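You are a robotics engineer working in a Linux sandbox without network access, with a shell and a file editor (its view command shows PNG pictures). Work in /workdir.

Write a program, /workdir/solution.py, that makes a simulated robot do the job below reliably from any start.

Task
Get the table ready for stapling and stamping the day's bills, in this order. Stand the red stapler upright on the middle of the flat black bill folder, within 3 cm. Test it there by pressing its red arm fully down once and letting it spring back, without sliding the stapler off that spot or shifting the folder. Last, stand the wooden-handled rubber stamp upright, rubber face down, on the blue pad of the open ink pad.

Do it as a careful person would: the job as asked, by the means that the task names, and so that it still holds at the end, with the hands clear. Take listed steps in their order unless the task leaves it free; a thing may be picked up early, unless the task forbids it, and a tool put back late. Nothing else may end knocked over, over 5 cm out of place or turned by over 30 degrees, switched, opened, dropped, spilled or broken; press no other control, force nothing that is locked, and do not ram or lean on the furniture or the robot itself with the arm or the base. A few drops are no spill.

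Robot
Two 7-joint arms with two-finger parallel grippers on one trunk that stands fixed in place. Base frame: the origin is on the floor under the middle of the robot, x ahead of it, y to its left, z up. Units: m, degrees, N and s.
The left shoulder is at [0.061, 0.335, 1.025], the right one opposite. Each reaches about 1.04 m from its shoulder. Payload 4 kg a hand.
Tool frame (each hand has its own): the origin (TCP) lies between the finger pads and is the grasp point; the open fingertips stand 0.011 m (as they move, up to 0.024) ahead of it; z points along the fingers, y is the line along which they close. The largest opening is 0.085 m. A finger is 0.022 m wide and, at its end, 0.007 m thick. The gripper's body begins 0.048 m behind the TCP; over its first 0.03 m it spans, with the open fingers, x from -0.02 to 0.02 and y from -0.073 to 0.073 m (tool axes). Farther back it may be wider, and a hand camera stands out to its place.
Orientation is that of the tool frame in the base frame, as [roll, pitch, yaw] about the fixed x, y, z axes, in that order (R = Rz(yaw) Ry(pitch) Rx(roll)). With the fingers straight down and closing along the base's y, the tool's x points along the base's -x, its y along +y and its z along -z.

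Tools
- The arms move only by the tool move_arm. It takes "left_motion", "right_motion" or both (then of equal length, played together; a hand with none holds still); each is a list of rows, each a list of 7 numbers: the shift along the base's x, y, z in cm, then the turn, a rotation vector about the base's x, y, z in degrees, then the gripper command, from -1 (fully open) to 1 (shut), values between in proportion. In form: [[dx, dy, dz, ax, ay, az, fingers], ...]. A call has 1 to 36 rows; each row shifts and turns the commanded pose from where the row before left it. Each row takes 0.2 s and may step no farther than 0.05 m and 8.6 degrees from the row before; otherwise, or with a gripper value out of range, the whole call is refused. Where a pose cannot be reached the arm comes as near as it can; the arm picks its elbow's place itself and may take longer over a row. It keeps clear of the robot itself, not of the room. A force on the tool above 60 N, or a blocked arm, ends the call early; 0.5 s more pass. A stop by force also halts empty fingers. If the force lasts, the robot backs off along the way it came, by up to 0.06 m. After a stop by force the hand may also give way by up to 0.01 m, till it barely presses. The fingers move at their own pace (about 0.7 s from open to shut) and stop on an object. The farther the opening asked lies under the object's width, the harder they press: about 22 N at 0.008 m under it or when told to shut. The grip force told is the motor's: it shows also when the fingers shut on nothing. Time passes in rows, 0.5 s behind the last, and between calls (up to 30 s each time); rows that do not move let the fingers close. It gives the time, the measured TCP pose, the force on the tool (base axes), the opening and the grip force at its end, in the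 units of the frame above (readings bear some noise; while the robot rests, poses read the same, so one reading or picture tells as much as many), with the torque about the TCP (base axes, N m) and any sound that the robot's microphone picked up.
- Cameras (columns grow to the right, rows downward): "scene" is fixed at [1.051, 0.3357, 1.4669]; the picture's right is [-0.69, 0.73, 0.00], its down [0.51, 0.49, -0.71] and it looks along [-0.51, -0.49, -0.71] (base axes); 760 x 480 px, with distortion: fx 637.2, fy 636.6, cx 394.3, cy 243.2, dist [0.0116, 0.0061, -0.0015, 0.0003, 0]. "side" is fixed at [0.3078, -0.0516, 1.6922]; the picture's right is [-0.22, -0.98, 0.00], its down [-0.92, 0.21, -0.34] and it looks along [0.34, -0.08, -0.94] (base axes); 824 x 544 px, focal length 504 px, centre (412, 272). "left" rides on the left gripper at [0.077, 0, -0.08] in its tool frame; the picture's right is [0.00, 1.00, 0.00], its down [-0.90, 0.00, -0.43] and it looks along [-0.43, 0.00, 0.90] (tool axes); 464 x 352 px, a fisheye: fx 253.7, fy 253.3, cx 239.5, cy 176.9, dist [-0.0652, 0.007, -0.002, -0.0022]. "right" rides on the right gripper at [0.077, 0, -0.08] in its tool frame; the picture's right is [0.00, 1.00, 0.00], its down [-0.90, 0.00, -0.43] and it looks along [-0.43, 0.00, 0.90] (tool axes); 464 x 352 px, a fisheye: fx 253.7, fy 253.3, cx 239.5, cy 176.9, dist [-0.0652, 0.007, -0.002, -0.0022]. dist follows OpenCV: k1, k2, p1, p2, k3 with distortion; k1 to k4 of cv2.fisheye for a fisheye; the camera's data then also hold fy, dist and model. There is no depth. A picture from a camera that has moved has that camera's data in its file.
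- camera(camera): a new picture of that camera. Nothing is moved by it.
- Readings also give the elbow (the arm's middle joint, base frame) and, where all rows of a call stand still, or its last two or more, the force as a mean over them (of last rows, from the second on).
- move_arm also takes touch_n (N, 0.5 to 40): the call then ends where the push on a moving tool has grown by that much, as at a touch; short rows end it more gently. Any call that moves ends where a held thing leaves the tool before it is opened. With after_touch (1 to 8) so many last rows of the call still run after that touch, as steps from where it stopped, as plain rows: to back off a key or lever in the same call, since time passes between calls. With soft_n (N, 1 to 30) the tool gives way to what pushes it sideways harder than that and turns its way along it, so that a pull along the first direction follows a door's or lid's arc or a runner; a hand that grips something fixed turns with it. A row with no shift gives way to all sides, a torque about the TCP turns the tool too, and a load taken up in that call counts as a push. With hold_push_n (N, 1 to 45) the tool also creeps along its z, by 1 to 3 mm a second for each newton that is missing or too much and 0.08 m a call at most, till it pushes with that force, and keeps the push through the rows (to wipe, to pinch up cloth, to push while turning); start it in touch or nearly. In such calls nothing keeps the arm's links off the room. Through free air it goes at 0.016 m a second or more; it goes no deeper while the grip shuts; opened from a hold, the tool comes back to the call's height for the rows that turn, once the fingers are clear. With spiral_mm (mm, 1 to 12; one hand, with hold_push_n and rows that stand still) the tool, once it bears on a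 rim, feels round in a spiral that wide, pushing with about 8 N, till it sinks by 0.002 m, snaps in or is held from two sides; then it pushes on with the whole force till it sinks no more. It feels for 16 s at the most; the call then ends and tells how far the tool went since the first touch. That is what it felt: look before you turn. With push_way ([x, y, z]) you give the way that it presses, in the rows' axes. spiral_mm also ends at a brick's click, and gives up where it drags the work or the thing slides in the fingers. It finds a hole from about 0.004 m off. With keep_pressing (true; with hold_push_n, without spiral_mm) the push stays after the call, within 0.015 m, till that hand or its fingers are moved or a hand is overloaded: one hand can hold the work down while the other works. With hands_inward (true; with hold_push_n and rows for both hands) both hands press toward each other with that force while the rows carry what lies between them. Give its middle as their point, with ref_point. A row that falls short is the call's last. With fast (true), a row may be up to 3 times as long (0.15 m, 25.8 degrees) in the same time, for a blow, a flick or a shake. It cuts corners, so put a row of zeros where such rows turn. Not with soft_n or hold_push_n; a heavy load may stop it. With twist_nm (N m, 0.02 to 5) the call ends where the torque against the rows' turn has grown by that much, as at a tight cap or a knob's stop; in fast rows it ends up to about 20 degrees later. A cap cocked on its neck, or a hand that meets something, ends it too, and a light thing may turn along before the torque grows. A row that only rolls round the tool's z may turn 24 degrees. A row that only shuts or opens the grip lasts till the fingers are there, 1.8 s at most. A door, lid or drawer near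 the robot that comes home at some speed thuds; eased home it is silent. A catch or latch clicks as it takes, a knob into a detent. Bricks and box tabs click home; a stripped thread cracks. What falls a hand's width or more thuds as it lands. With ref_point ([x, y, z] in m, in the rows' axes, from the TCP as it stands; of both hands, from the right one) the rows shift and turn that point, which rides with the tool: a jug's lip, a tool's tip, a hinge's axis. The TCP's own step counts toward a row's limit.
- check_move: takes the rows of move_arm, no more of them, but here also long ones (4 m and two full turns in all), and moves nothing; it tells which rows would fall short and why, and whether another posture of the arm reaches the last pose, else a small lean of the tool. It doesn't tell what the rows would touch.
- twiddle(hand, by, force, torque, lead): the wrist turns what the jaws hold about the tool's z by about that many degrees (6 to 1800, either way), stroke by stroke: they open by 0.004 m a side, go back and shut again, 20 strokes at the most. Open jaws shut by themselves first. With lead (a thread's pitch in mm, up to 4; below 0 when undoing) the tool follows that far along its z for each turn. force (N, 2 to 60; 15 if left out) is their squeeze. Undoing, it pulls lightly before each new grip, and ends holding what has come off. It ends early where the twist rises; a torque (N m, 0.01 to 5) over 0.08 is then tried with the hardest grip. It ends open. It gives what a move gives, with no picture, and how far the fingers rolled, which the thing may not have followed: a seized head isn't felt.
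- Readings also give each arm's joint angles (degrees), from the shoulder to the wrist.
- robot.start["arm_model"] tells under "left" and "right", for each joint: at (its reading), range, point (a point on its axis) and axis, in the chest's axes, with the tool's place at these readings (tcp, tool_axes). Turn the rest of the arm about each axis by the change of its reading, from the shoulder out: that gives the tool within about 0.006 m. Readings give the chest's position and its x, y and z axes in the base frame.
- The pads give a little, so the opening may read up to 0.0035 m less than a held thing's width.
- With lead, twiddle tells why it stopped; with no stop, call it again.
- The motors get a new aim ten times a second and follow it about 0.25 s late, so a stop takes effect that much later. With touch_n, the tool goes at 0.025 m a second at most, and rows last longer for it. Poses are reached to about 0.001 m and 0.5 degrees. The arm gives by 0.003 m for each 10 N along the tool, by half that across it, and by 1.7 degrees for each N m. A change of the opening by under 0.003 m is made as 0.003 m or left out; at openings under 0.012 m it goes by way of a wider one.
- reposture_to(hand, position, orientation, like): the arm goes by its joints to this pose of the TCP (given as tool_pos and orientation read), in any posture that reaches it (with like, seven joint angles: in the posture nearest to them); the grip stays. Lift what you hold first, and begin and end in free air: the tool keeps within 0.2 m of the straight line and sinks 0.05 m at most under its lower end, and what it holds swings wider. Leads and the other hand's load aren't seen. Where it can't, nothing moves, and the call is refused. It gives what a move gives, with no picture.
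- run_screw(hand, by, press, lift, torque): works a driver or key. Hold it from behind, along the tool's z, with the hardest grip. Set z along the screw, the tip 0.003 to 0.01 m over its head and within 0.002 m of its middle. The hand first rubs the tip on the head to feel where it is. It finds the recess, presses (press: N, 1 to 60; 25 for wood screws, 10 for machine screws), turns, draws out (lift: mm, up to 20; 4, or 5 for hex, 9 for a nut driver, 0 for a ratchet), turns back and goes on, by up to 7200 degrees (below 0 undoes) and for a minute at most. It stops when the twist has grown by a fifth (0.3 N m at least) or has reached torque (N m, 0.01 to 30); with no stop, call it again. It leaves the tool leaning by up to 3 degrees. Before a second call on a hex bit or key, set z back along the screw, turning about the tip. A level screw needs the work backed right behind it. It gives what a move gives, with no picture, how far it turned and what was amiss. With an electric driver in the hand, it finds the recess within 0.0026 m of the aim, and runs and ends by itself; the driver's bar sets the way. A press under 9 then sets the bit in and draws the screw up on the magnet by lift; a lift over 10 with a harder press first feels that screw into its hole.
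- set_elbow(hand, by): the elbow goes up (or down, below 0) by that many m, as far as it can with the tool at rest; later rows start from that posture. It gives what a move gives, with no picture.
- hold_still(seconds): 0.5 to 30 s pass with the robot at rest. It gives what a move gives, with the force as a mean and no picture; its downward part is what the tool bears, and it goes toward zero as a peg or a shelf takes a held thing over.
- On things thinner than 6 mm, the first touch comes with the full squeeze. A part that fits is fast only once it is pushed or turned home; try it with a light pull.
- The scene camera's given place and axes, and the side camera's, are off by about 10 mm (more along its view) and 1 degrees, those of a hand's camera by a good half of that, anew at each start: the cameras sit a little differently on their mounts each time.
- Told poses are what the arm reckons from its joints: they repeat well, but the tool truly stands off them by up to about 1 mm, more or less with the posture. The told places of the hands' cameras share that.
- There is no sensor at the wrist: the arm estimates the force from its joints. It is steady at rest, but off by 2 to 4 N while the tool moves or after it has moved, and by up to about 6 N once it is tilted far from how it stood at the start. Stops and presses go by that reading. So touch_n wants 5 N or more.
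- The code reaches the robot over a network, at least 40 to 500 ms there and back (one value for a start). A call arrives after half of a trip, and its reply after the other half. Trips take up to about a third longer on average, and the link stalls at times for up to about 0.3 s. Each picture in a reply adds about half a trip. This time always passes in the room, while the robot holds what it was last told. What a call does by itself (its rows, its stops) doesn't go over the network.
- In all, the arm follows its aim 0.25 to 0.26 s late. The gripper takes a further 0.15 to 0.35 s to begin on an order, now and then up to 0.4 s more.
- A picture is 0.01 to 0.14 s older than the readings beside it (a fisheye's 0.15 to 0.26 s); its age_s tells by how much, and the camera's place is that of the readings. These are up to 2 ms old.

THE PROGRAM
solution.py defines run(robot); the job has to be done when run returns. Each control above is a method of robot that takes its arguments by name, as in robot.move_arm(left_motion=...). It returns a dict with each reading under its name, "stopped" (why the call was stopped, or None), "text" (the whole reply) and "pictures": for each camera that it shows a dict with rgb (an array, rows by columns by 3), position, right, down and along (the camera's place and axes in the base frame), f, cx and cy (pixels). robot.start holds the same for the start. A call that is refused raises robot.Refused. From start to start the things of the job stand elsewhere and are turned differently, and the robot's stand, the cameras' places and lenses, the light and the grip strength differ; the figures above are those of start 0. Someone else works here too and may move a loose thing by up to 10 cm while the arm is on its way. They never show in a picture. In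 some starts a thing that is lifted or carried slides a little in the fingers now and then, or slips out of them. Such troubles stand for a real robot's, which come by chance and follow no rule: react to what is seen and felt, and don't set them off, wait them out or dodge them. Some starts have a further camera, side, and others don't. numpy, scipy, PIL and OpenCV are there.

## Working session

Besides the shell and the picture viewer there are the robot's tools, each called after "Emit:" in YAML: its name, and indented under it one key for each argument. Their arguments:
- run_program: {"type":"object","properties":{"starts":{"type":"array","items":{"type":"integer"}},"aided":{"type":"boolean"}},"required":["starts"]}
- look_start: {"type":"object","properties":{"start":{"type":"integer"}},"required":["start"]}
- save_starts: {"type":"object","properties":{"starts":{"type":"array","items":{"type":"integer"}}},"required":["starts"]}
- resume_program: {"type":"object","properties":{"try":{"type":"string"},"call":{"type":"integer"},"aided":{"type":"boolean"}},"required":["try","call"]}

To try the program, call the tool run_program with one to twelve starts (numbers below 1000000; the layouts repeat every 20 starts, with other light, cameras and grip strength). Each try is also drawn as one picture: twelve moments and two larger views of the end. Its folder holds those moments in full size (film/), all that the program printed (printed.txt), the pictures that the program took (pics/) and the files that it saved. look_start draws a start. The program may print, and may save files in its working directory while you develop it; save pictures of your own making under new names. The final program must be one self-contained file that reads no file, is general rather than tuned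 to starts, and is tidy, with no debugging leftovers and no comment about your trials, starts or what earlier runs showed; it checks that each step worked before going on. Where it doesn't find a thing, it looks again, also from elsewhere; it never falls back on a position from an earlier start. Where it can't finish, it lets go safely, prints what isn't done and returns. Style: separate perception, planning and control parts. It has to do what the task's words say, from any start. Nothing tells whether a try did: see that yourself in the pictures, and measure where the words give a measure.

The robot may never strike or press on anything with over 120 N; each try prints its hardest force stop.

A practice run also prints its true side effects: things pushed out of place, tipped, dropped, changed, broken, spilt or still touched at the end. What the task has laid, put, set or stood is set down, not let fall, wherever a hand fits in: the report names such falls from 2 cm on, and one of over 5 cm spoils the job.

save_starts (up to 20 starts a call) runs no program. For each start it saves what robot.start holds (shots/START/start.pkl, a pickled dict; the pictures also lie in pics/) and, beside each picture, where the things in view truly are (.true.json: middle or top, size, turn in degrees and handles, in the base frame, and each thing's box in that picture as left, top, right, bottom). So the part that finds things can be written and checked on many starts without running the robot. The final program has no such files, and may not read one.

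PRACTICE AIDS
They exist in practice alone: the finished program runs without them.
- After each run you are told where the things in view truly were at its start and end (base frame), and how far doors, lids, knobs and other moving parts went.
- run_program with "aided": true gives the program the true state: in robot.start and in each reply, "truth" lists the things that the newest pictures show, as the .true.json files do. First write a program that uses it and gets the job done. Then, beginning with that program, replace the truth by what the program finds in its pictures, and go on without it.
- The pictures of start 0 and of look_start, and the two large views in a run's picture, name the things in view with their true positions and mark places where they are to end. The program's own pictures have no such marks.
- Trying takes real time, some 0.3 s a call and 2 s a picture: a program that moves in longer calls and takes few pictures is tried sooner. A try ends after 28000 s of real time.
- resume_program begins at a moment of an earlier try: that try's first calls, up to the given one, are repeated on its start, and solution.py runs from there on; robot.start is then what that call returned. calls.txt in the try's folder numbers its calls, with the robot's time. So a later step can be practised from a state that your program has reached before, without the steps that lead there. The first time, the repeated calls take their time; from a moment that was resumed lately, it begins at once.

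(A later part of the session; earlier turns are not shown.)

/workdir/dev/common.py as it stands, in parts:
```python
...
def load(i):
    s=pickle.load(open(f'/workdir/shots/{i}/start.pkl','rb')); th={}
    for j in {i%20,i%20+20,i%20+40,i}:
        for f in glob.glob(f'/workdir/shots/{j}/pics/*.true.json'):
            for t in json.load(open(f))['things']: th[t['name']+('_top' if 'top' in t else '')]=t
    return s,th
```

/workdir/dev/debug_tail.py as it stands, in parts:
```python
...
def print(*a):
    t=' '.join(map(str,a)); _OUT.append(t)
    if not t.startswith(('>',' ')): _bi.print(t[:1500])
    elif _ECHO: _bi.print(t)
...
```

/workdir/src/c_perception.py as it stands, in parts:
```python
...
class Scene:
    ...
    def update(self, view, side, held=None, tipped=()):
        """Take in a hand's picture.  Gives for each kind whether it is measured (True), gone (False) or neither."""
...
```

Emit:
run_program:
  starts: [122,123,124,125,127,128,129,130,141,134,146,151]
  aided: false

```text
start 122: the program ran to its end; ended at 206 s after 94 calls; force stops 0; side effects: none; picture: runs/026_start122/film.png
truly, at the start (base frame, m): stapler middle [0.626, 0.04, 0.766], turned -90.0 degrees; bill folder middle [0.401, -0.05, 0.756], turned -176.0 degrees; stapler arm middle [0.626, 0.038, 0.791], turned to -0.0 degrees (shut 0.0, open 9.0); rubber stamp middle [0.747, -0.015, 0.789], turned 117.0 degrees; ink pad top [0.746, -0.114, 0.764], turned 180.0 degrees; small potted tree middle [0.591, -0.355, 0.892], turned 180.0 degrees; napkin dispenser middle [0.551, -0.235, 0.817], turned 166.0 degrees; ink pad middle [0.746, -0.15, 0.758], turned 180.0 degrees
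truly, at the end (base frame, m): stapler middle [0.402, -0.049, 0.778], turned -86.0 degrees; bill folder middle [0.402, -0.051, 0.756], turned -176.0 degrees; stapler arm middle [0.402, -0.051, 0.803], turned to -0.0 degrees (shut 0.0, open 9.0); rubber stamp middle [0.747, -0.111, 0.803], turned -177.0 degrees; ink pad top [0.746, -0.114, 0.764], turned 180.0 degrees; small potted tree middle [0.591, -0.355, 0.892], turned 180.0 degrees; napkin dispenser middle [0.551, -0.235, 0.817], turned 166.0 degrees
truly, parts that move: stapler arm turns from 0 (shut) to 9 (open) degrees: -0 at the start, -0 to 9 on the way, -0 at the end
The job is done.

start 123: the program ran to its end; ended at 202 s after 88 calls; force stops 0; side effects: none; picture: runs/026_start123/film.png
truly, at the start (base frame, m): stapler middle [0.55, 0.004, 0.766], turned -90.0 degrees; bill folder middle [0.378, -0.112, 0.756], turned 91.0 degrees; stapler arm middle [0.55, 0.002, 0.791], turned to -0.0 degrees (shut 0.0, open 9.0); rubber stamp middle [0.748, -0.083, 0.789], turned -18.0 degrees; ink pad top [0.652, -0.168, 0.764], turned -179.0 degrees; small potted tree middle [0.515, -0.391, 0.892], turned 180.0 degrees; napkin dispenser middle [0.475, -0.271, 0.817], turned 166.0 degrees; ink pad middle [0.653, -0.204, 0.758], turned -179.0 degrees
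truly, at the end (base frame, m): stapler middle [0.376, -0.113, 0.778], turned -105.0 degrees; bill folder middle [0.378, -0.113, 0.756], turned 91.0 degrees; stapler arm middle [0.375, -0.114, 0.803], turned to -0.0 degrees (shut 0.0, open 9.0); rubber stamp middle [0.651, -0.167, 0.803], turned 2.0 degrees; ink pad top [0.652, -0.168, 0.764], turned -179.0 degrees; small potted tree middle [0.515, -0.391, 0.892], turned 180.0 degrees; napkin dispenser middle [0.475, -0.271, 0.817], turned 166.0 degrees
truly, parts that move: stapler arm turns from 0 (shut) to 9 (open) degrees: -0 at the start, -0 to 9 on the way, -0 at the end
The job is done.

start 124: the program ran to its end; ended at 182 s after 92 calls; force stops 0; side effects: none; picture: runs/026_start124/film.png
truly, at the start (base frame, m): stapler middle [0.574, 0.04, 0.766], turned -90.0 degrees; bill folder middle [0.349, -0.05, 0.756], turned -176.0 degrees; stapler arm middle [0.574, 0.038, 0.791], turned to -0.0 degrees (shut 0.0, open 9.0); rubber stamp middle [0.678, -0.023, 0.789], turned -155.0 degrees; ink pad top [0.652, -0.132, 0.764], turned -166.0 degrees; napkin dispenser middle [0.499, -0.235, 0.817], turned 166.0 degrees; small potted tree middle [0.539, -0.355, 0.892], turned 180.0 degrees; ink pad middle [0.661, -0.167, 0.758], turned -166.0 degrees
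truly, at the end (base frame, m): stapler middle [0.35, -0.051, 0.778], turned -86.0 degrees; bill folder middle [0.35, -0.052, 0.756], turned -176.0 degrees; stapler arm middle [0.35, -0.052, 0.803], turned to -0.0 degrees (shut 0.0, open 9.0); rubber stamp middle [0.654, -0.127, 0.803], turned -179.0 degrees; ink pad top [0.652, -0.132, 0.764], turned -166.0 degrees; small potted tree middle [0.539, -0.355, 0.892], turned 180.0 degrees; napkin dispenser middle [0.499, -0.235, 0.817], turned 166.0 degrees
truly, parts that move: stapler arm turns from 0 (shut) to 9 (open) degrees: -0 at the start, -0 to 9 on the way, -0 at the end
The job is done.

start 125: the program ran to its end; ended at 208 s after 87 calls; force stops 0; side effects: none; picture: runs/026_start125/film.png
truly, at the start (base frame, m): stapler middle [0.6, 0.042, 0.766], turned -90.0 degrees; bill folder middle [0.375, -0.048, 0.756], turned -176.0 degrees; stapler arm middle [0.6, 0.04, 0.791], turned to -0.0 degrees (shut 0.0, open 9.0); rubber stamp middle [0.581, -0.099, 0.789], turned 82.0 degrees; ink pad top [0.734, -0.023, 0.764], turned 178.0 degrees; napkin dispenser middle [0.525, -0.233, 0.817], turned 166.0 degrees; small potted tree middle [0.565, -0.353, 0.892], turned 180.0 degrees; ink pad middle [0.733, -0.059, 0.758], turned 178.0 degrees
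truly, at the end (base frame, m): stapler middle [0.376, -0.049, 0.778], turned -86.0 degrees; bill folder middle [0.375, -0.049, 0.756], turned -176.0 degrees; stapler arm middle [0.376, -0.051, 0.803], turned to -0.0 degrees (shut 0.0, open 9.0); rubber stamp middle [0.734, -0.021, 0.803], turned 169.0 degrees; ink pad top [0.734, -0.023, 0.764], turned 178.0 degrees; small potted tree middle [0.565, -0.353, 0.892], turned 180.0 degrees; napkin dispenser middle [0.525, -0.233, 0.817], turned 166.0 degrees
truly, parts that move: stapler arm turns from 0 (shut) to 9 (open) degrees: -0 at the start, -0 to 9 on the way, -0 at the end
The job is done.

start 127: the program ran to its end; ended at 255 s after 112 calls; force stops 0; side effects: none; picture: runs/026_start127/film.png
truly, at the start (base frame, m): stapler middle [0.55, 0.053, 0.766], turned -90.0 degrees; bill folder middle [0.325, -0.037, 0.756], turned -176.0 degrees; stapler arm middle [0.55, 0.051, 0.791], turned to -0.0 degrees (shut 0.0, open 9.0); rubber stamp middle [0.467, -0.032, 0.789], turned 107.0 degrees; ink pad top [0.624, -0.2, 0.764], turned 2.0 degrees; small potted tree middle [0.515, -0.342, 0.892], turned 180.0 degrees; napkin dispenser middle [0.475, -0.222, 0.817], turned 166.0 degrees; ink pad middle [0.623, -0.165, 0.758], turned 2.0 degrees
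truly, at the end (base frame, m): stapler middle [0.326, -0.038, 0.778], turned -86.0 degrees; bill folder middle [0.326, -0.039, 0.756], turned -176.0 degrees; stapler arm middle [0.326, -0.039, 0.803], turned to -0.0 degrees (shut 0.0, open 9.0); rubber stamp middle [0.625, -0.201, 0.803], turned -176.0 degrees; ink pad top [0.624, -0.2, 0.764], turned 2.0 degrees; small potted tree middle [0.515, -0.342, 0.892], turned 180.0 degrees; napkin dispenser middle [0.475, -0.222, 0.817], turned 166.0 degrees
truly, parts that move: stapler arm turns from 0 (shut) to 9 (open) degrees: -0 at the start, -0 to 9 on the way, -0 at the end
Setback: the fingers met something on the way to the stapler.
The job is done.

start 128: the program ran to its end; ended at 166 s after 91 calls; force stops 0; side effects: none; picture: runs/026_start128/film.png
truly, at the start (base frame, m): stapler middle [0.624, 0.04, 0.766], turned -90.0 degrees; bill folder middle [0.399, -0.05, 0.756], turned -176.0 degrees; stapler arm middle [0.624, 0.039, 0.791], turned to -0.0 degrees (shut 0.0, open 9.0); rubber stamp middle [0.789, -0.017, 0.789], turned -156.0 degrees; ink pad top [0.691, -0.21, 0.764], turned 2.0 degrees; napkin dispenser middle [0.549, -0.235, 0.817], turned 166.0 degrees; small potted tree middle [0.589, -0.355, 0.892], turned -180.0 degrees; ink pad middle [0.69, -0.174, 0.758], turned 2.0 degrees
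truly, at the end (base frame, m): stapler middle [0.4, -0.05, 0.778], turned -86.0 degrees; bill folder middle [0.399, -0.051, 0.756], turned -176.0 degrees; stapler arm middle [0.4, -0.051, 0.803], turned to -0.0 degrees (shut 0.0, open 9.0); rubber stamp middle [0.69, -0.21, 0.803], turned -179.0 degrees; ink pad top [0.691, -0.21, 0.764], turned 2.0 degrees; small potted tree middle [0.589, -0.355, 0.892], turned -180.0 degrees; napkin dispenser middle [0.549, -0.235, 0.817], turned 166.0 degrees
truly, parts that move: stapler arm turns from 0 (shut) to 9 (open) degrees: -0 at the start, -0 to 9 on the way, -0 at the end
The job is done.

start 129: the program ran to its end; ended at 179 s after 92 calls; force stops 0; side effects: none; picture: runs/026_start129/film.png
truly, at the start (base frame, m): stapler middle [0.55, -0.063, 0.766], turned -90.0 degrees; bill folder middle [0.306, -0.223, 0.756], turned 173.0 degrees; stapler arm middle [0.55, -0.064, 0.791], turned to -0.0 degrees (shut 0.0, open 9.0); rubber stamp middle [0.549, -0.189, 0.789], turned 71.0 degrees; ink pad top [0.747, -0.187, 0.764], turned 73.0 degrees; napkin dispenser middle [0.475, -0.338, 0.817], turned 166.0 degrees; small potted tree middle [0.515, -0.458, 0.892], turned 180.0 degrees; ink pad middle [0.712, -0.176, 0.758], turned 73.0 degrees
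truly, at the end (base frame, m): stapler middle [0.307, -0.223, 0.778], turned -97.0 degrees; bill folder middle [0.306, -0.224, 0.756], turned 173.0 degrees; stapler arm middle [0.307, -0.225, 0.803], turned to -0.0 degrees (shut 0.0, open 9.0); rubber stamp middle [0.746, -0.186, 0.803], turned 71.0 degrees; ink pad top [0.747, -0.187, 0.764], turned 73.0 degrees; small potted tree middle [0.515, -0.458, 0.892], turned 180.0 degrees; napkin dispenser middle [0.475, -0.338, 0.817], turned 166.0 degrees
truly, parts that move: stapler arm turns from 0 (shut) to 9 (open) degrees: -0 at the start, -0 to 9 on the way, -0 at the end
The job is done.

start 130: the program ran to its end; ended at 160 s after 88 calls; force stops 0; side effects: none; picture: runs/026_start130/film.png
truly, at the start (base frame, m): stapler middle [0.594, 0.04, 0.766], turned -90.0 degrees; bill folder middle [0.369, -0.05, 0.756], turned -176.0 degrees; stapler arm middle [0.594, 0.039, 0.791], turned to -0.0 degrees (shut 0.0, open 9.0); rubber stamp middle [0.766, -0.023, 0.789], turned -36.0 degrees; ink pad top [0.714, -0.114, 0.764], turned 180.0 degrees; napkin dispenser middle [0.519, -0.235, 0.817], turned 166.0 degrees; small potted tree middle [0.559, -0.355, 0.892], turned -180.0 degrees; ink pad middle [0.714, -0.15, 0.758], turned 180.0 degrees
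truly, at the end (base frame, m): stapler middle [0.373, -0.051, 0.778], turned -86.0 degrees; bill folder middle [0.369, -0.051, 0.756], turned -176.0 degrees; stapler arm middle [0.373, -0.052, 0.803], turned to -0.0 degrees (shut 0.0, open 9.0); rubber stamp middle [0.716, -0.114, 0.803], turned 1.0 degrees; ink pad top [0.714, -0.114, 0.764], turned 180.0 degrees; small potted tree middle [0.559, -0.355, 0.892], turned -180.0 degrees; napkin dispenser middle [0.519, -0.235, 0.817], turned 166.0 degrees
truly, parts that move: stapler arm turns from 0 (shut) to 9 (open) degrees: -0 at the start, -0 to 9 on the way, -0 at the end
The job is done.

start 141: the program ran to its end; ended at 188 s after 93 calls; force stops 0; side effects: none; picture: runs/026_start141/film.png
truly, at the start (base frame, m): stapler middle [0.684, 0.093, 0.766], turned -45.0 degrees; bill folder middle [0.589, -0.129, 0.756], turned -131.0 degrees; stapler arm middle [0.685, 0.092, 0.791], turned to -0.0 degrees (shut 0.0, open 9.0); rubber stamp middle [0.704, -0.022, 0.789], turned -92.0 degrees; ink pad top [0.892, 0.053, 0.764], turned 144.0 degrees
truly, at the end (base frame, m): stapler middle [0.591, -0.13, 0.778], turned -40.0 degrees; bill folder middle [0.59, -0.13, 0.756], turned -131.0 degrees; stapler arm middle [0.592, -0.131, 0.803], turned to -0.0 degrees (shut 0.0, open 9.0); rubber stamp middle [0.891, 0.053, 0.803], turned -41.0 degrees; ink pad top [0.892, 0.053, 0.764], turned 144.0 degrees
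truly, parts that move: stapler arm turns from 0 (shut) to 9 (open) degrees: -0 at the start, -0 to 9 on the way, -0 at the end
The job is done.

start 134: the program ran to its end; ended at 215 s after 117 calls; force stops 0; side effects: none; picture: runs/026_start134/film.png
truly, at the start (base frame, m): stapler middle [0.794, 0.09, 0.766], turned -90.0 degrees; bill folder middle [0.569, 0.0, 0.756], turned -176.0 degrees; stapler arm middle [0.794, 0.089, 0.791], turned to -0.0 degrees (shut 0.0, open 9.0); rubber stamp middle [0.863, 0.036, 0.789], turned 179.0 degrees; ink pad top [0.896, -0.088, 0.764], turned 167.0 degrees; napkin dispenser middle [0.719, -0.185, 0.817], turned 166.0 degrees; small potted tree middle [0.759, -0.305, 0.892], turned -180.0 degrees
truly, at the end (base frame, m): stapler middle [0.553, 0.004, 0.778], turned -86.0 degrees; bill folder middle [0.57, 0.0, 0.756], turned -176.0 degrees; stapler arm middle [0.553, 0.003, 0.803], turned to -0.0 degrees (shut 0.0, open 9.0); rubber stamp middle [0.893, -0.089, 0.803], turned 168.0 degrees; ink pad top [0.896, -0.088, 0.764], turned 167.0 degrees
truly, parts that move: stapler arm turns from 0 (shut) to 9 (open) degrees: -0 at the start, -0 to 9 on the way, -0 at the end
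Setback: the stapler is not between the fingers.
The job is done.

start 146: the program ran to its end; ended at 313 s after 113 calls; force stops 0; side effects: none; picture: runs/026_start146/film.png
truly, at the start (base frame, m): stapler middle [0.67, 0.09, 0.766], turned -45.0 degrees; bill folder middle [0.596, -0.201, 0.756], turned 50.0 degrees; stapler arm middle [0.671, 0.089, 0.791], turned to -0.0 degrees (shut 0.0, open 9.0); rubber stamp middle [0.655, -0.008, 0.789], turned -85.0 degrees; ink pad top [0.863, 0.066, 0.764], turned -135.0 degrees; napkin dispenser middle [0.811, -0.158, 0.817], turned -149.0 degrees
truly, at the end (base frame, m): stapler middle [0.602, -0.196, 0.778], turned -42.0 degrees; bill folder middle [0.598, -0.203, 0.756], turned 50.0 degrees; stapler arm middle [0.603, -0.197, 0.803], turned to -0.0 degrees (shut 0.0, open 9.0); rubber stamp middle [0.862, 0.068, 0.803], turned -130.0 degrees; ink pad top [0.863, 0.066, 0.764], turned -135.0 degrees
truly, parts that move: stapler arm turns from 0 (shut) to 9 (open) degrees: -0 at the start, -0 to 9 on the way, -0 at the end
Setback: the grip on the stapler is 19 mm wide.
The job is done.

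start 151: the program ran to its end; ended at 278 s after 111 calls; force stops 0; side effects: none; picture: runs/026_start151/film.png
truly, at the start (base frame, m): stapler middle [0.65, 0.029, 0.766], turned -90.0 degrees; bill folder middle [0.425, -0.061, 0.756], turned -176.0 degrees; stapler arm middle [0.65, 0.027, 0.791], turned to -0.0 degrees (shut 0.0, open 9.0); rubber stamp middle [0.579, -0.033, 0.789], turned 34.0 degrees; ink pad top [0.77, -0.138, 0.764], turned 82.0 degrees; napkin dispenser middle [0.575, -0.246, 0.817], turned 166.0 degrees; small potted tree middle [0.615, -0.366, 0.892], turned 180.0 degrees
truly, at the end (base frame, m): stapler middle [0.425, -0.062, 0.778], turned -41.0 degrees; bill folder middle [0.426, -0.062, 0.756], turned -176.0 degrees; stapler arm middle [0.426, -0.063, 0.803], turned to -0.0 degrees (shut 0.0, open 9.0); rubber stamp middle [0.768, -0.139, 0.803], turned 82.0 degrees; ink pad top [0.77, -0.138, 0.764], turned 82.0 degrees; small potted tree middle [0.615, -0.366, 0.892], turned 180.0 degrees; napkin dispenser middle [0.575, -0.246, 0.817], turned 166.0 degrees
truly, parts that move: stapler arm turns from 0 (shut) to 9 (open) degrees: -0 at the start, -0 to 9 on the way, -0 at the end
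Setback: the left hand did not finish a move: stopped in row 14 (left hand): the held thing left the tool; the commanded pose is now the measured one.
The job is done.
```

View /workdir/runs/026_start134/film.png

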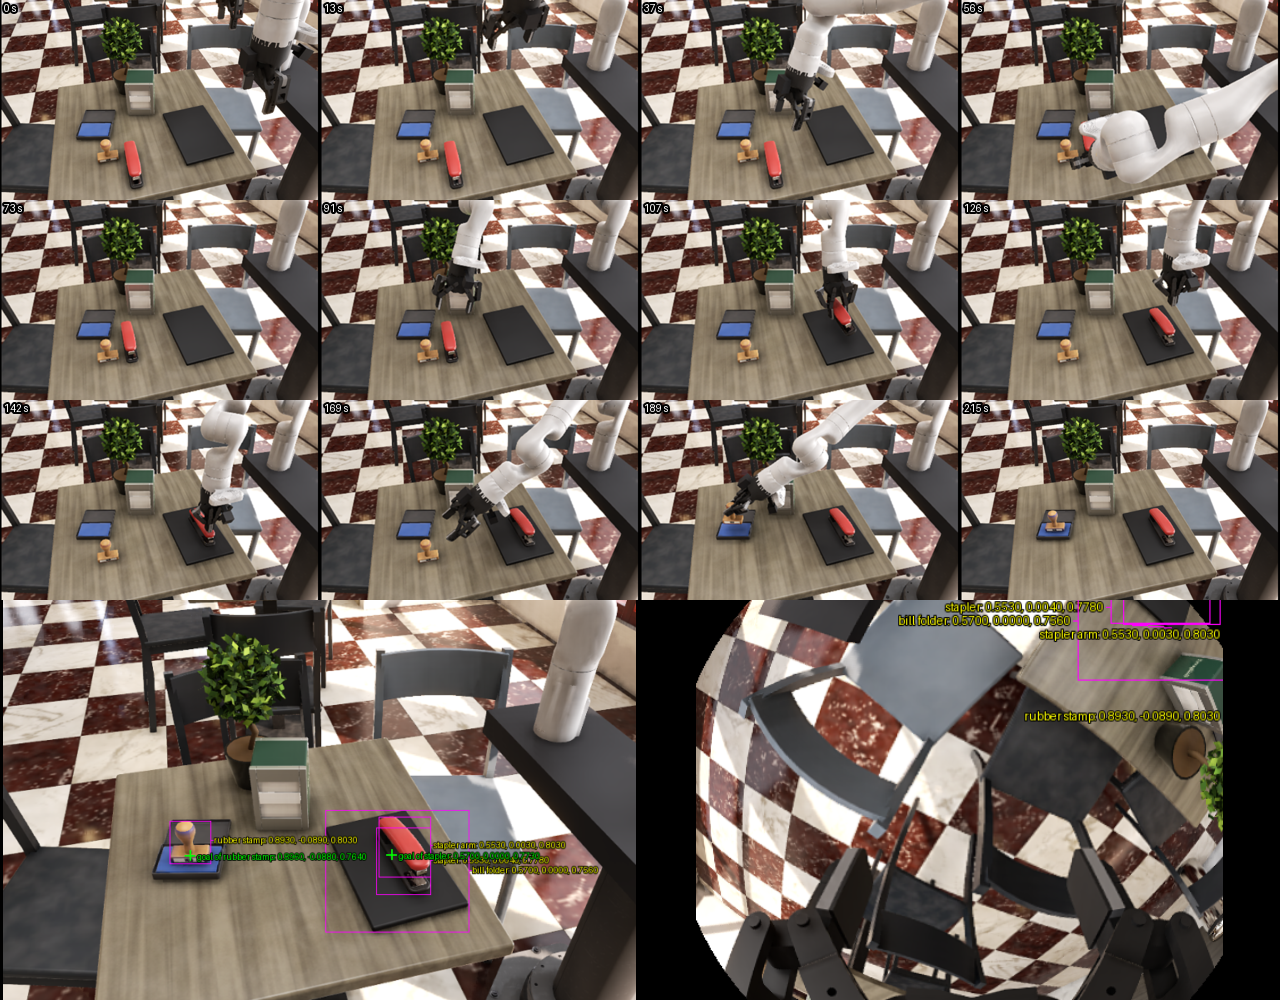

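View /workdir/runs/026_start146/film.png

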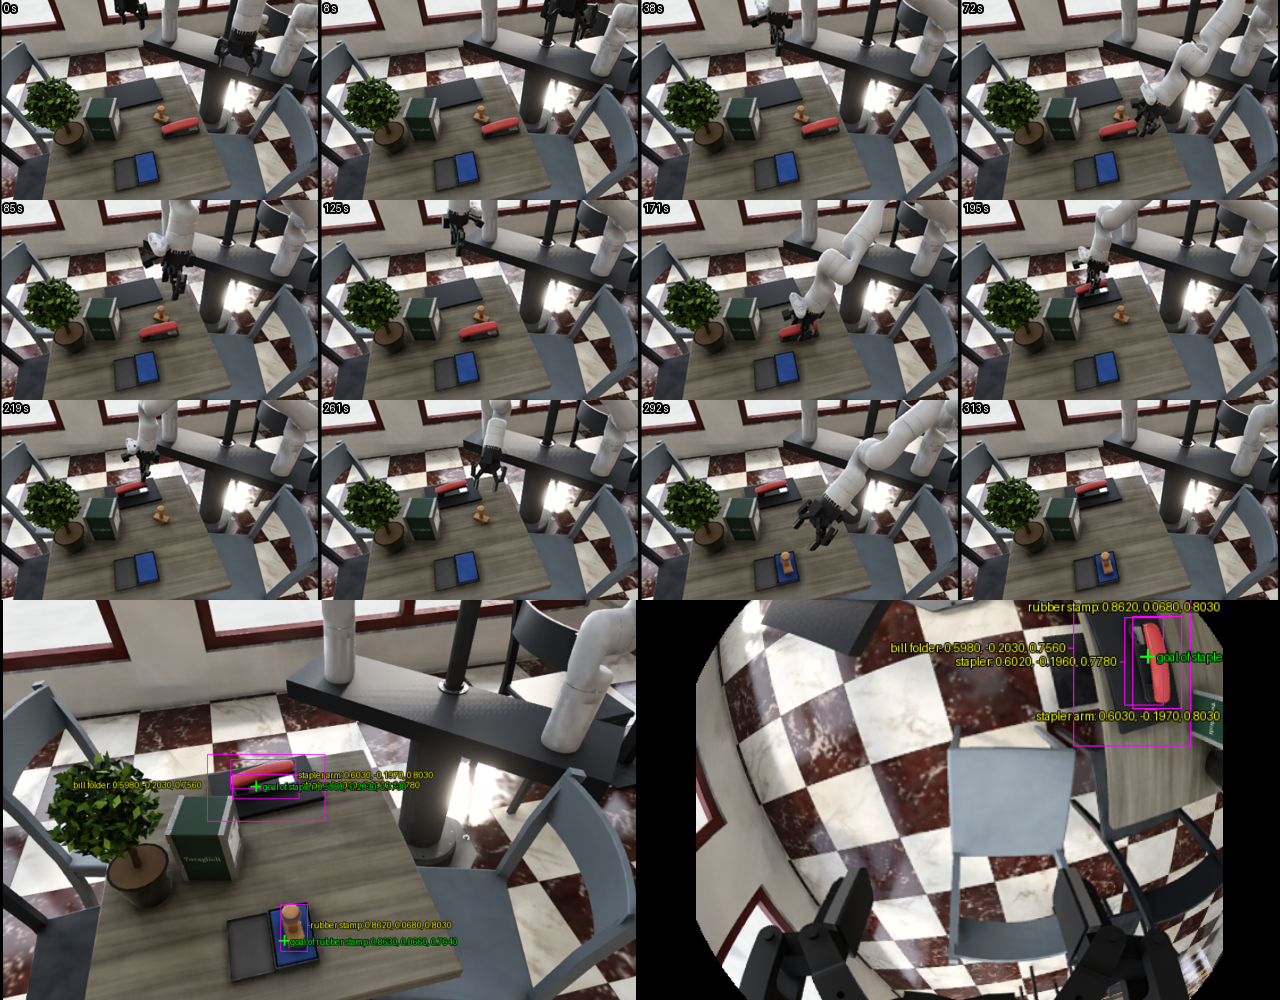

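```bash
cd /workdir && ls runs/026_start134/pics/*.png | xargs -n1 basename | tr '\n' ' '; echo; cat runs/026_start134/pics/010_left.json; echo; cat mont.py; ls dev; sed -n 1,80p dev/debug_tail.py
```

```text
000_left.png 000_right.png 000_scene.png 000_side.png 003_left.png 004_right.png 007_scene.png 008_side.png 010_left.png 013_left.png 016_left.png 018_left.png 021_left.png 024_left.png 029_left.png 034_left.png 036_left.png 039_left.png 043_right.png 046_right.png 049_right.png 052_right.png 057_right.png 060_right.png 063_right.png 073_right.png 074_right.png 076_right.png 105_right.png 107_right.png 109_right.png 112_right.png 116_right.png 120_right.png 122_right.png 124_right.png 126_right.png 136_right.png 137_right.png 139_right.png 142_right.png 
{"position": [0.4446, 0.0011, 1.1846], "right": [0.0, 1.0, -0.0005], "down": [0.8133, 0.0003, 0.5818], "along": [0.5818, -0.0004, -0.8133], "f": 253.7, "cx": 239.5, "cy": 176.9, "fy": 253.3, "dist": [-0.0652, 0.007, -0.002, -0.0022], "model": "fisheye", "age_s": 0.168}
import sys,cv2,numpy as np,os
out,cols,scale=sys.argv[1],int(sys.argv[2]),float(sys.argv[3])
ims=[]
for f in sys.argv[4:]:
    im=cv2.imread(f); im=cv2.resize(im,None,fx=scale,fy=scale,interpolation=cv2.INTER_CUBIC if scale>1 else cv2.INTER_AREA)
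    cv2.putText(im,os.path.basename(f)[:-4],(5,18),0,.55,(0,255,255),2); ims.append(im)
H=max(i.shape[0] for i in ims);W=max(i.shape[1] for i in ims)
ims=[cv2.copyMakeBorder(i,0,H-i.shape[0],0,W-i.shape[1],0) for i in ims]
while len(ims)%cols: ims.append(ims[0]*0)
cv2.imwrite(out,np.vstack([np.hstack(ims[k:k+cols]) for k in range(0,len(ims),cols)]))
allviews.py
colours.py
common.py
debug_tail.py
e2.py
ed.py
iktest.py
layouts.py
replay_fallen.py
replay_views.py
resume_stamp_tail.py
runs.py
shape.py
show_false.py
stamp_data.py
stamp_shape.py
test_detect.py
test_fallen.py
test_moved.py
test_plan.py
test_routes.py
test_survey.py


# ---------------------------------------------------------------- debugging appendix
import pickle as _pk, time as _tm, traceback as _tb
_NAME={STAPLER:'stapler',FOLDER:'bill folder',STAMP:'rubber stamp',PAD:'ink pad_top',TREE:'small potted tree',DISPENSER:'napkin dispenser'}
_TRUTH={}
import builtins as _bi
_OUT=[]
def print(*a):
    t=' '.join(map(str,a)); _OUT.append(t)
    if not t.startswith(('>',' ')): _bi.print(t[:1500])
    elif _ECHO: _bi.print(t)
_ECHO=False
def _note_truth(r):
    t=r.get('truth') if isinstance(r,dict) else None
    if t:
        for x in (t['things'] if isinstance(t,dict) else t): _TRUTH[x['name']+('_top' if 'top' in x else '')]=x
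def _err(th):
    t=_TRUTH.get(_NAME[th.kind]); s=f"{th.kind.name}@({th.pose[0,3]:.3f},{th.pose[1,3]:.3f},{th.pose[2,3]:.3f}) h{heading(th.pose):.0f} tilt{np.degrees(np.arccos(np.clip(th.pose[2,2],-1,1))):.0f} fit{th.fit:.2f} sh{th.shown:.2f} m{th.match:.2f}"
    if t:
        c=np.array(t.get('centre',t.get('top'))); zc={STAPLER:.016,STAMP:.039,FOLDER:.006,PAD:.014}.get(th.kind,0); d=(apply(th.pose,[0,0,zc])-c)*1e3
        s+=f" ERR({d[0]:.0f},{d[1]:.0f},{d[2] if zc else 0:.0f})/{wrap(heading(th.pose)-t['yaw']-180*(th.kind is STAPLER),th.kind.period if th.kind is not DISPENSER else 90):.0f} ttilt{t.get('tilt')}"
    return s
class _Rec:
    def __init__(s,robot): s.r=robot; s.start=robot.start; s.Refused=robot.Refused; s.log=[('start',{},robot.start)]; _note_truth(robot.start)
    def __getattr__(s,name):
        def call(**kw):
            r=getattr(s.r,name)(**kw); s.log.append((name,kw,dict(r))); _note_truth(r); n=len(s.log)-1
            if name=='camera': print(f"  #{n} camera {kw['camera']}")
            else:
                h='left' if 'left_motion' in kw or kw.get('hand')=='left' else 'right'; o={k:v for k,v in kw.items() if 'motion' not in k}
                print(f"  #{n} t{r['t']:.1f} {name} {h} n{len(kw.get(h+'_motion',()))} {o or ''} pos{np.round(r[h+'_tool_pos'],4).tolist()} rpy{np.round(r[h+'_orientation']).tolist()} F{np.round(r.get(h+'_mean force',r[h+'_contact_force']),1).tolist()} w{r[h+'_width']:.4f} g{r[h+'_grasp_force']:.0f} {r['stopped'] or ''} {r.get('sound') or ''}")
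            return r
        return call
def _trace(cls,name,after=None):
    f=getattr(cls,name)
    def g(self,*a,**k):
        if after is None: print(f"> {name} {[getattr(x,'name',None) or (x if isinstance(x,(str,float)) else '') for x in a]}")
        t=_tm.process_time(); r=f(self,*a,**k)
        if after: after(self,a,r,_tm.process_time()-t)
        return r
    setattr(cls,name,g)
for _n,_f in list(vars(Job).items()):
    if callable(_f) and not _n.startswith('_') and _n not in('attempt','holds','go','look','persist','run','stands_on','fixed_views'): _trace(Job,_n)
_trace(Scene,'update',lambda s,a,r,t:print(f"    update {t:.1f}s mount{np.round(np.r_[s.mounts[a[1]][:3]*1e3,np.degrees(s.mounts[a[1]][3:])],1).tolist()}"+''.join('\n      '+('GONE '+k.name if v is False else _err(s.things[k])) for k,v in r.items() if v is not None)))
_trace(Scene,'survey',lambda s,a,r,t:print(f"    survey {t:.1f}s"+''.join('\n      '+(_err(s.things[k]) if k in s.things else k.name+' NONE') for k in a[1])))
_trace(Scene,'find_in_hand',lambda s,a,r,t:print(f"    in hand {t:.1f}s {_err(r)} moved{np.round((r.pose[:3,3]-a[2][:3,3])*1e3,1).tolist()} turned{np.round(np.degrees(rotvec_between(a[2],r.pose)),1).tolist()}"))
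_trace(Hand,'press_stapler',lambda s,a,r,t:print(f'    PRESS share {r:.2f}'))
for _n in('overview','transfer','viewpoint','park','delivery','press'): _trace(Planner,_n,lambda s,a,r,t,n=_n:(t>1.5 or not (r[0] if isinstance(r,tuple) else r)) and print(f"    plan {n} {t:.1f}s {'ok' if (r[0] if isinstance(r,tuple) else r) else 'NONE'}"))
_run=run
def run(robot):
    rec=_Rec(robot)
    try: _run(rec)
    except Exception: print(_tb.format_exc())
    finally:
        if not _ECHO:
            for _,_,r in rec.log:
                r['pictures']={c:{**p,'rgb':None} for c,p in (r.get('pictures') or {}).items()}
            _pk.dump(rec.log,open('log.pkl','wb')); open('debug.txt','w').write('\n'.join(_OUT)+'\n')


_SABOTAGE=()
_done=set()
_bring=Job.bring_to
def _bring_to(self,kind,base):
    if kind.name in _SABOTAGE and kind not in _done:
        _done.add(kind); h=self.hand; rng=np.random.default_rng(int(self.robot.start['left_tool_pos'][0]*1e4)+int(self.robot.start['pictures']['scene']['f']*100))
        carry,goal=(lambda d:(d.carry,d.goal))(self.planner.delivery(h.state,*self.load,self.planner.goals(kind,base)))
        h.follow(carry.path[:max(1,int(len(carry.path)*rng.uniform(.1,.9)))])
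        T=h.pose@self.load[1]; first=rng.choice([-1,1])
        for ang in[s*a for a in((72,65,58,50,35) if kind is STAPLER else (50,35)) for s in(first,-first)]+[0]:
            end=turned_about(h.pose,spin(T[:3,0]*np.radians(ang)),h.pose[:3,3]); end=shift(z=-.005)@end
            m=self.planner.rehearse(h.state,path_through([h.pose,end]),hand_balls(.06),.003,without=(kind,))
            if m: break
        p0=h.pose; print(f'SABOTAGE {kind.name} {ang}'); h.follow(m.path); h.set_opening(.06); h.follow(path_through([h.pose,shift(z=.05)@h.pose,shift(z=.05)@p0])); h.set_opening(0.0)
        raise Setback('sabotage')
    return _bring(self,kind,base)
Job.bring_to=_bring_to
```

```bash
cd /workdir && cat dev/replay_views.py | head -40; P=runs/026_start134/pics; python mont.py my/m134.png 3 1.0 $P/043_right.png $P/046_right.png $P/049_right.png $P/052_right.png $P/057_right.png $P/060_right.png $P/063_right.png $P/073_right.png $P/074_right.png $P/076_right.png $P/105_right.png $P/139_right.png
```

```text
"""Feed the hand pictures of a run to Scene.update, as the run did, and print the errors."""
from runs import *
import time
def err(t,th):
    x=th.get(NAME[t.kind]); c=np.array(x.get('centre',x.get('top'))); zc={STAPLER:.016,STAMP:.039,FOLDER:.006,PAD:.014}.get(t.kind,0); d=(apply(t.pose,[0,0,zc])-c)*1e3
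    return f"{t.kind.name[:7]}({d[0]:.0f},{d[1]:.0f},{d[2]:.0f}/{wrap(heading(t.pose)-x['yaw']-180*(t.kind is STAPLER),t.kind.period):.0f}) f{t.fit:.2f} v{len(t.views)}"
def replay(name,last=999,out=print):
    S=Scene(); txt=open(f'/workdir/runs/{name}/debug.txt').read()
    used={int(n) for n in re.findall(r'#(\d+) camera \w+\n    update',txt)}
    i0=txt.rindex('survey',0,txt.index('> place_stapler'))
    for k in KINDS:
        m=re.findall(k.name+r'@\((.*?),(.*?),(.*?)\) h(\S+)',txt[:txt.index('> place_stapler')])
        if m: x,y,z,h=map(float,m[-1]); S.things[k]=Thing(k,shift(x,y,z)@turn('z',h))
    for i,c,v,th,hold in views_of(name):
        if hold or i>last: break
        if i in used:
            v.mount=S.mounts[c]; t=time.time(); r=S.update(v,c)
            out(f'{name} #{i} {time.time()-t:.1f}s',np.round(np.r_[v.mount[:3]*1e3,np.degrees(v.mount[3:])],1).tolist(),'  '.join('GONE '+k.name if x is False else err(S.things[k],th) for k,x in r.items() if x is not None))
    return S
if __name__=='__main__':
    for n in sys.argv[1:]: replay(n)
```

View /workdir/my/m134.png

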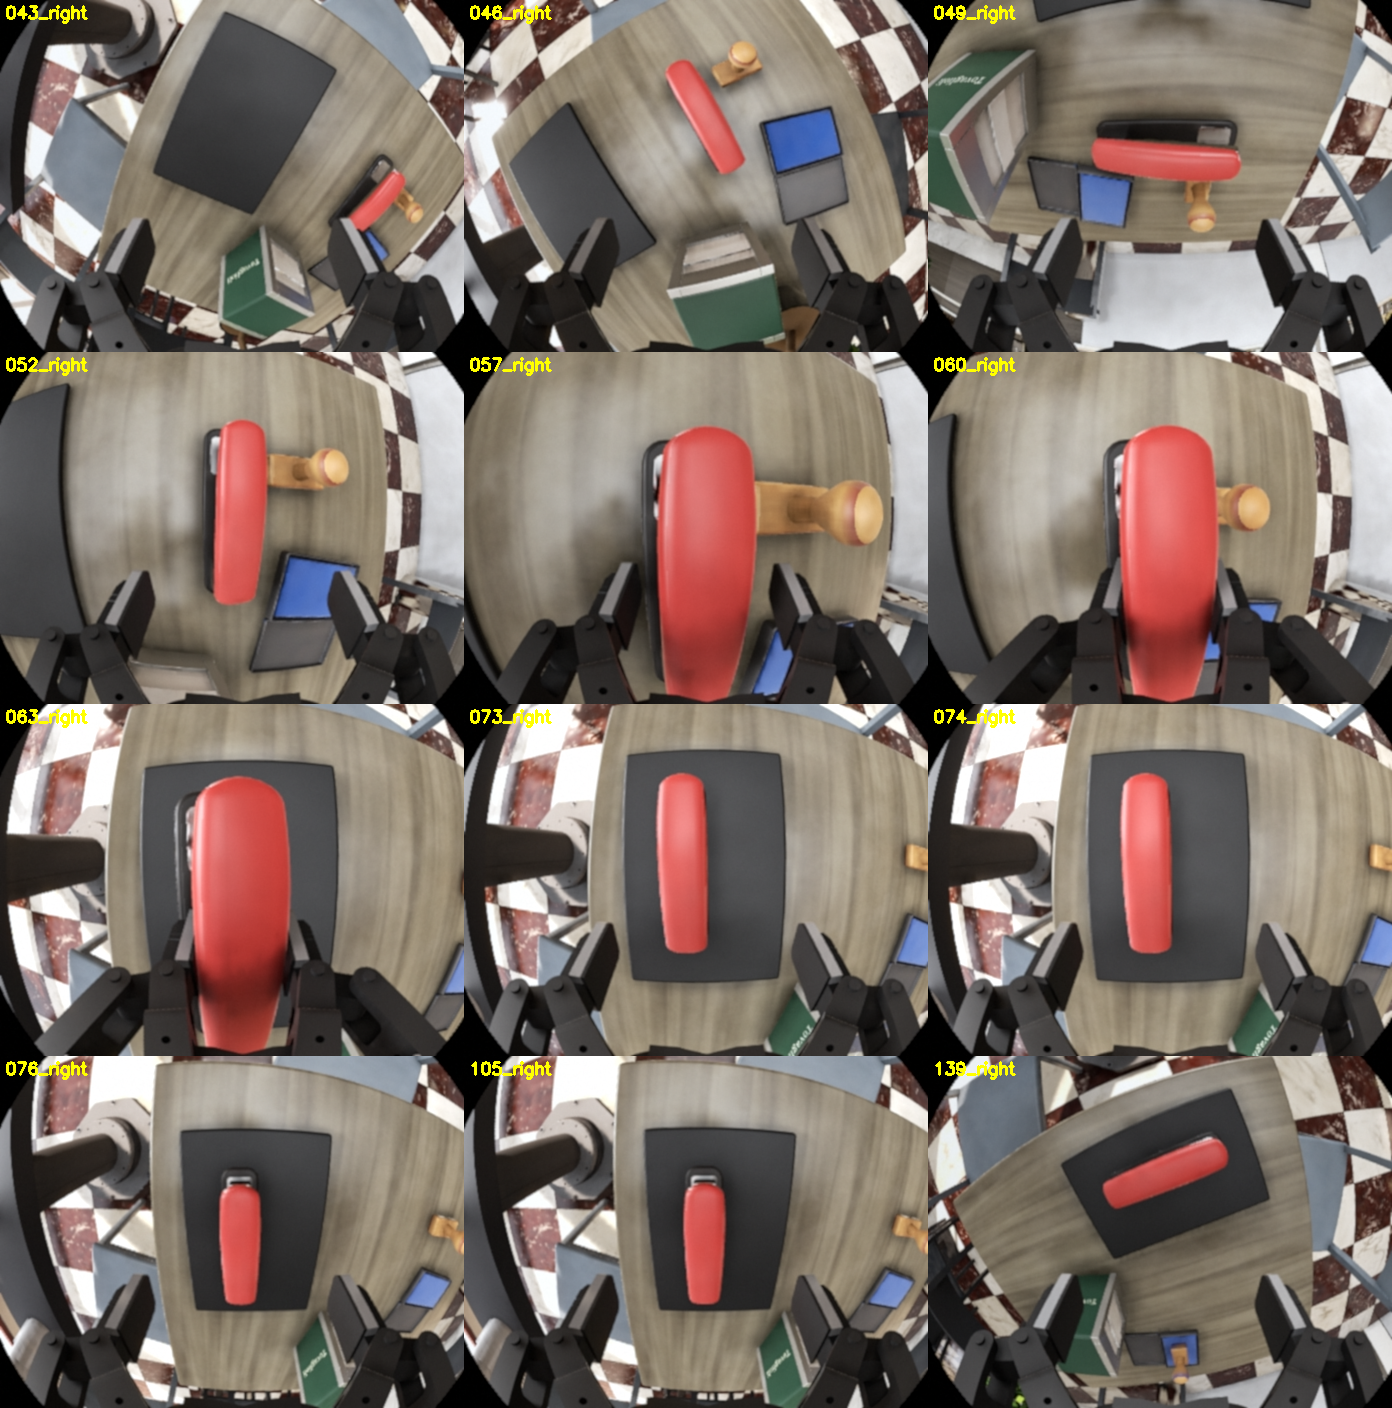

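```bash
cd /workdir && export OMP_NUM_THREADS=1 OPENBLAS_NUM_THREADS=1 && cat dev/runs.py | head -40; cat > dev/roll_stats.py <<'E'
from runs import *
import glob,pickle,os
for d in sorted(glob.glob('/workdir/runs/0*_start*')):
    if not os.path.exists(d+'/log.pkl'): continue
    try: log=pickle.load(open(d+'/log.pkl','rb'))
    except Exception as e: continue
    def truth(r):
        t=r.get('truth'); 
        if not t: return {}
        return {x['name']+('_top' if 'top' in x else ''):x for x in (t['things'] if isinstance(t,dict) else t)}
    cur={}; last=None; state=None; rd=None
    for i,(name,kw,r) in enumerate(log):
        cur.update(truth(r))
        if 'left_tool_pos' in r: rd=r
        if name=='move_arm':
            h='left' if 'left_motion' in kw else 'right'
            w=r[h+'_width']; R=Rotation.from_euler('xyz',r[h+'_orientation'],degrees=True).as_matrix(); p=np.array(r[h+'_tool_pos'])
            g=kw[h+'_motion'][-1][6]
            if g>0.9 and .028<w<.042 and state is None and 'stapler' in cur and np.linalg.norm(p[:2]-cur['stapler']['centre'][:2])<.05:
                state=dict(roll=np.degrees(np.arcsin(R[2,1])),w=w,t=[],i=i,h=h)
            elif state and g<0.9:
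                if abs(state['roll'])>2.5: print(os.path.basename(d),'roll %.0f w %.1f'%(state['roll'],state['w']*1e3),'(hand roll, true tilt):',state['t'])
                state=None
        if name=='camera' and state and 'stapler' in truth(r):
            R=Rotation.from_euler('xyz',rd[state['h']+'_orientation'],degrees=True).as_matrix()
            state['t'].append((round(np.degrees(np.arcsin(R[2,1]))),truth(r)['stapler'].get('tilt')))
E
cd dev && python roll_stats.py 2>&1 | tail -50
```

```text
import sys,glob,pickle,os,re; sys.path[:0]=['/workdir','/workdir/dev']
from lib import *
KINDS=JOB_KINDS+(TREE,DISPENSER)
cv2.setNumThreads(1)
NAME={STAPLER:'stapler',FOLDER:'bill folder',STAMP:'rubber stamp',PAD:'ink pad_top',TREE:'small potted tree',DISPENSER:'napkin dispenser'}
def tool(s,h):
    T=shift(*s[h+'_tool_pos']); T[:3,:3]=Rotation.from_euler('xyz',s[h+'_orientation'],degrees=True).as_matrix(); return T
def load_run(name):
    d=f'/workdir/runs/{name}'; L=pickle.load(open(d+'/log.pkl','rb'))
    files=sorted(f for f in glob.glob(d+'/pics/*.png') if not os.path.basename(f).startswith('000_')); k=0
    for m,kw,r in L:
        for c,p in r['pictures'].items():
            if m=='start': f=f'{d}/pics/000_{c}.png'
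            else: f=files[k]; k+=1; assert f.endswith(c+'.png'),(f,c)
            p['rgb']=cv2.imread(f)[...,::-1].copy(); p['file']=f
    return L
def truth_pose(th,k):
    t=th[NAME[k]]; c=t.get('centre',t.get('top')); z=t['foot_top_z'][0] if k in(STAPLER,STAMP) else .75
    return shift(c[0],c[1],z)@turn('z',t['yaw']+(180 if k is STAPLER else 0))
def views_of(name):
    """(index, camera, View, truth dict, holding)"""
    L=load_run(name); th={}; last=L[0][2]; txt=open(f'/workdir/runs/{name}/debug.txt').read(); mounts={}
    for cam,mt in re.findall(r'camera (left|right)\n(?:    in hand.*\n)?    update \S+ mount(\[.*\])',txt):
        m=np.array(eval(mt)); mounts[cam]=np.r_[m[:3]/1e3,np.radians(m[3:])]
    for i,(m,kw,r) in enumerate(L):
        for x in r.get('truth') or []: th[x['name']+('_top' if 'top' in x else '')]=x
        if 'left_tool_pos' in r: last=r
        for c,p in r['pictures'].items():
            hand=c in('left','right')
            v=View(p,mounts.get(c),tool(last,c) if hand else None,last[c+'_width'] if hand else .085); v.raw=p['rgb']
            yield i,c,v,dict(th),hand and last[c+'_grasp_force']>5
def overlay(v,things,scale=2,img=None,blockers=lambda k:()):
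    im=np.ascontiguousarray(v.raw[...,::-1] if img is None else img); im=cv2.resize(im,None,fx=scale,fy=scale,interpolation=cv2.INTER_CUBIC)
    for k,T in things:
        pts,_=outline(v,k,T); P=apply(T,pts); seen=v.sees(P,blockers(k))
        for p,s in zip(v.project(P),seen): cv2.circle(im,tuple(int(x) for x in (p+.5)*scale),1,(0,255,0) if s else (255,0,255),-1)
    return im
def grey(c): return cv2.cvtColor(np.uint8(np.clip(c*127+64,0,255)),cv2.COLOR_GRAY2BGR)
def sheet(ims,cols,out='/workdir/my/m.png'):
    H=max(i.shape[0] for i in ims);W=max(i.shape[1] for i in ims)
012_start25 roll 11 w 34.9 (hand roll, true tilt): [(11, 11), (-1, 1)]
014_start66 roll 10 w 35.9 (hand roll, true tilt): [(10, 0), (8, 1)]
015_start77 roll -5 w 36.4 (hand roll, true tilt): [(-5, 3), (2, 4)]
019_start14 roll -10 w 36.0 (hand roll, true tilt): [(-10, 2), (0, 4)]
```

```bash
cd /workdir && for s in 146 127; do ls runs/026_start$s/pics/*.png | xargs -n1 basename | tr '\n' ' '; echo; sed -n 15,40p runs/026_start$s/calls.txt | tr '\n' ';'; echo; done
```

```text
000_left.png 000_right.png 000_scene.png 000_side.png 003_left.png 004_right.png 007_scene.png 008_side.png 010_left.png 013_left.png 016_left.png 018_left.png 021_left.png 024_left.png 029_left.png 036_left.png 039_left.png 042_left.png 045_left.png 047_left.png 050_left.png 055_left.png 058_left.png 061_left.png 070_left.png 071_left.png 073_left.png 099_left.png 102_left.png 104_left.png 106_left.png 111_left.png 114_left.png 117_left.png 126_left.png 128_left.png 129_left.png 131_left.png 133_left.png 
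15 42.2 s camera;16 47.5 s move_arm;17 47.7 s camera;18 62.4 s move_arm;19 62.5 s camera;20 65.7 s move_arm;21 67.0 s move_arm;22 71.7 s move_arm;23 71.9 s camera;24 73.5 s move_arm;25 75.3 s set_elbow;26 77.0 s move_arm;27 79.6 s move_arm;28 80.9 s move_arm;29 81.1 s camera;30 85.0 s move_arm;31 85.2 s camera;32 91.6 s move_arm;33 91.8 s camera;34 124.8 s move_arm;35 125.1 s camera;36 129.2 s move_arm;37 129.4 s camera;38 161.9 s move_arm;39 162.1 s camera;40 164.9 s move_arm;
000_left.png 000_right.png 000_scene.png 000_side.png 003_left.png 004_right.png 007_scene.png 008_side.png 010_left.png 013_left.png 016_left.png 018_left.png 021_left.png 024_left.png 034_left.png 036_left.png 039_left.png 042_left.png 044_left.png 047_left.png 052_left.png 055_left.png 059_left.png 069_left.png 070_left.png 073_left.png 099_left.png 103_right.png 105_right.png 107_right.png 110_right.png 114_right.png 118_right.png 120_right.png 129_right.png 130_right.png 133_right.png 135_right.png 
15 41.1 s camera;16 46.1 s move_arm;17 46.3 s camera;18 52.5 s move_arm;19 52.7 s camera;20 55.2 s move_arm;21 56.5 s move_arm;22 60.5 s move_arm;23 62.2 s move_arm;24 63.4 s set_elbow;25 65.9 s move_arm;26 67.2 s move_arm;27 67.4 s camera;28 70.7 s move_arm;29 70.9 s camera;30 76.5 s move_arm;31 76.7 s camera;32 84.1 s move_arm;33 84.3 s camera;34 88.7 s move_arm;35 88.9 s camera;36 96.2 s move_arm;37 96.3 s camera;38 99.5 s move_arm;39 100.8 s move_arm;40 105.8 s move_arm;
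```

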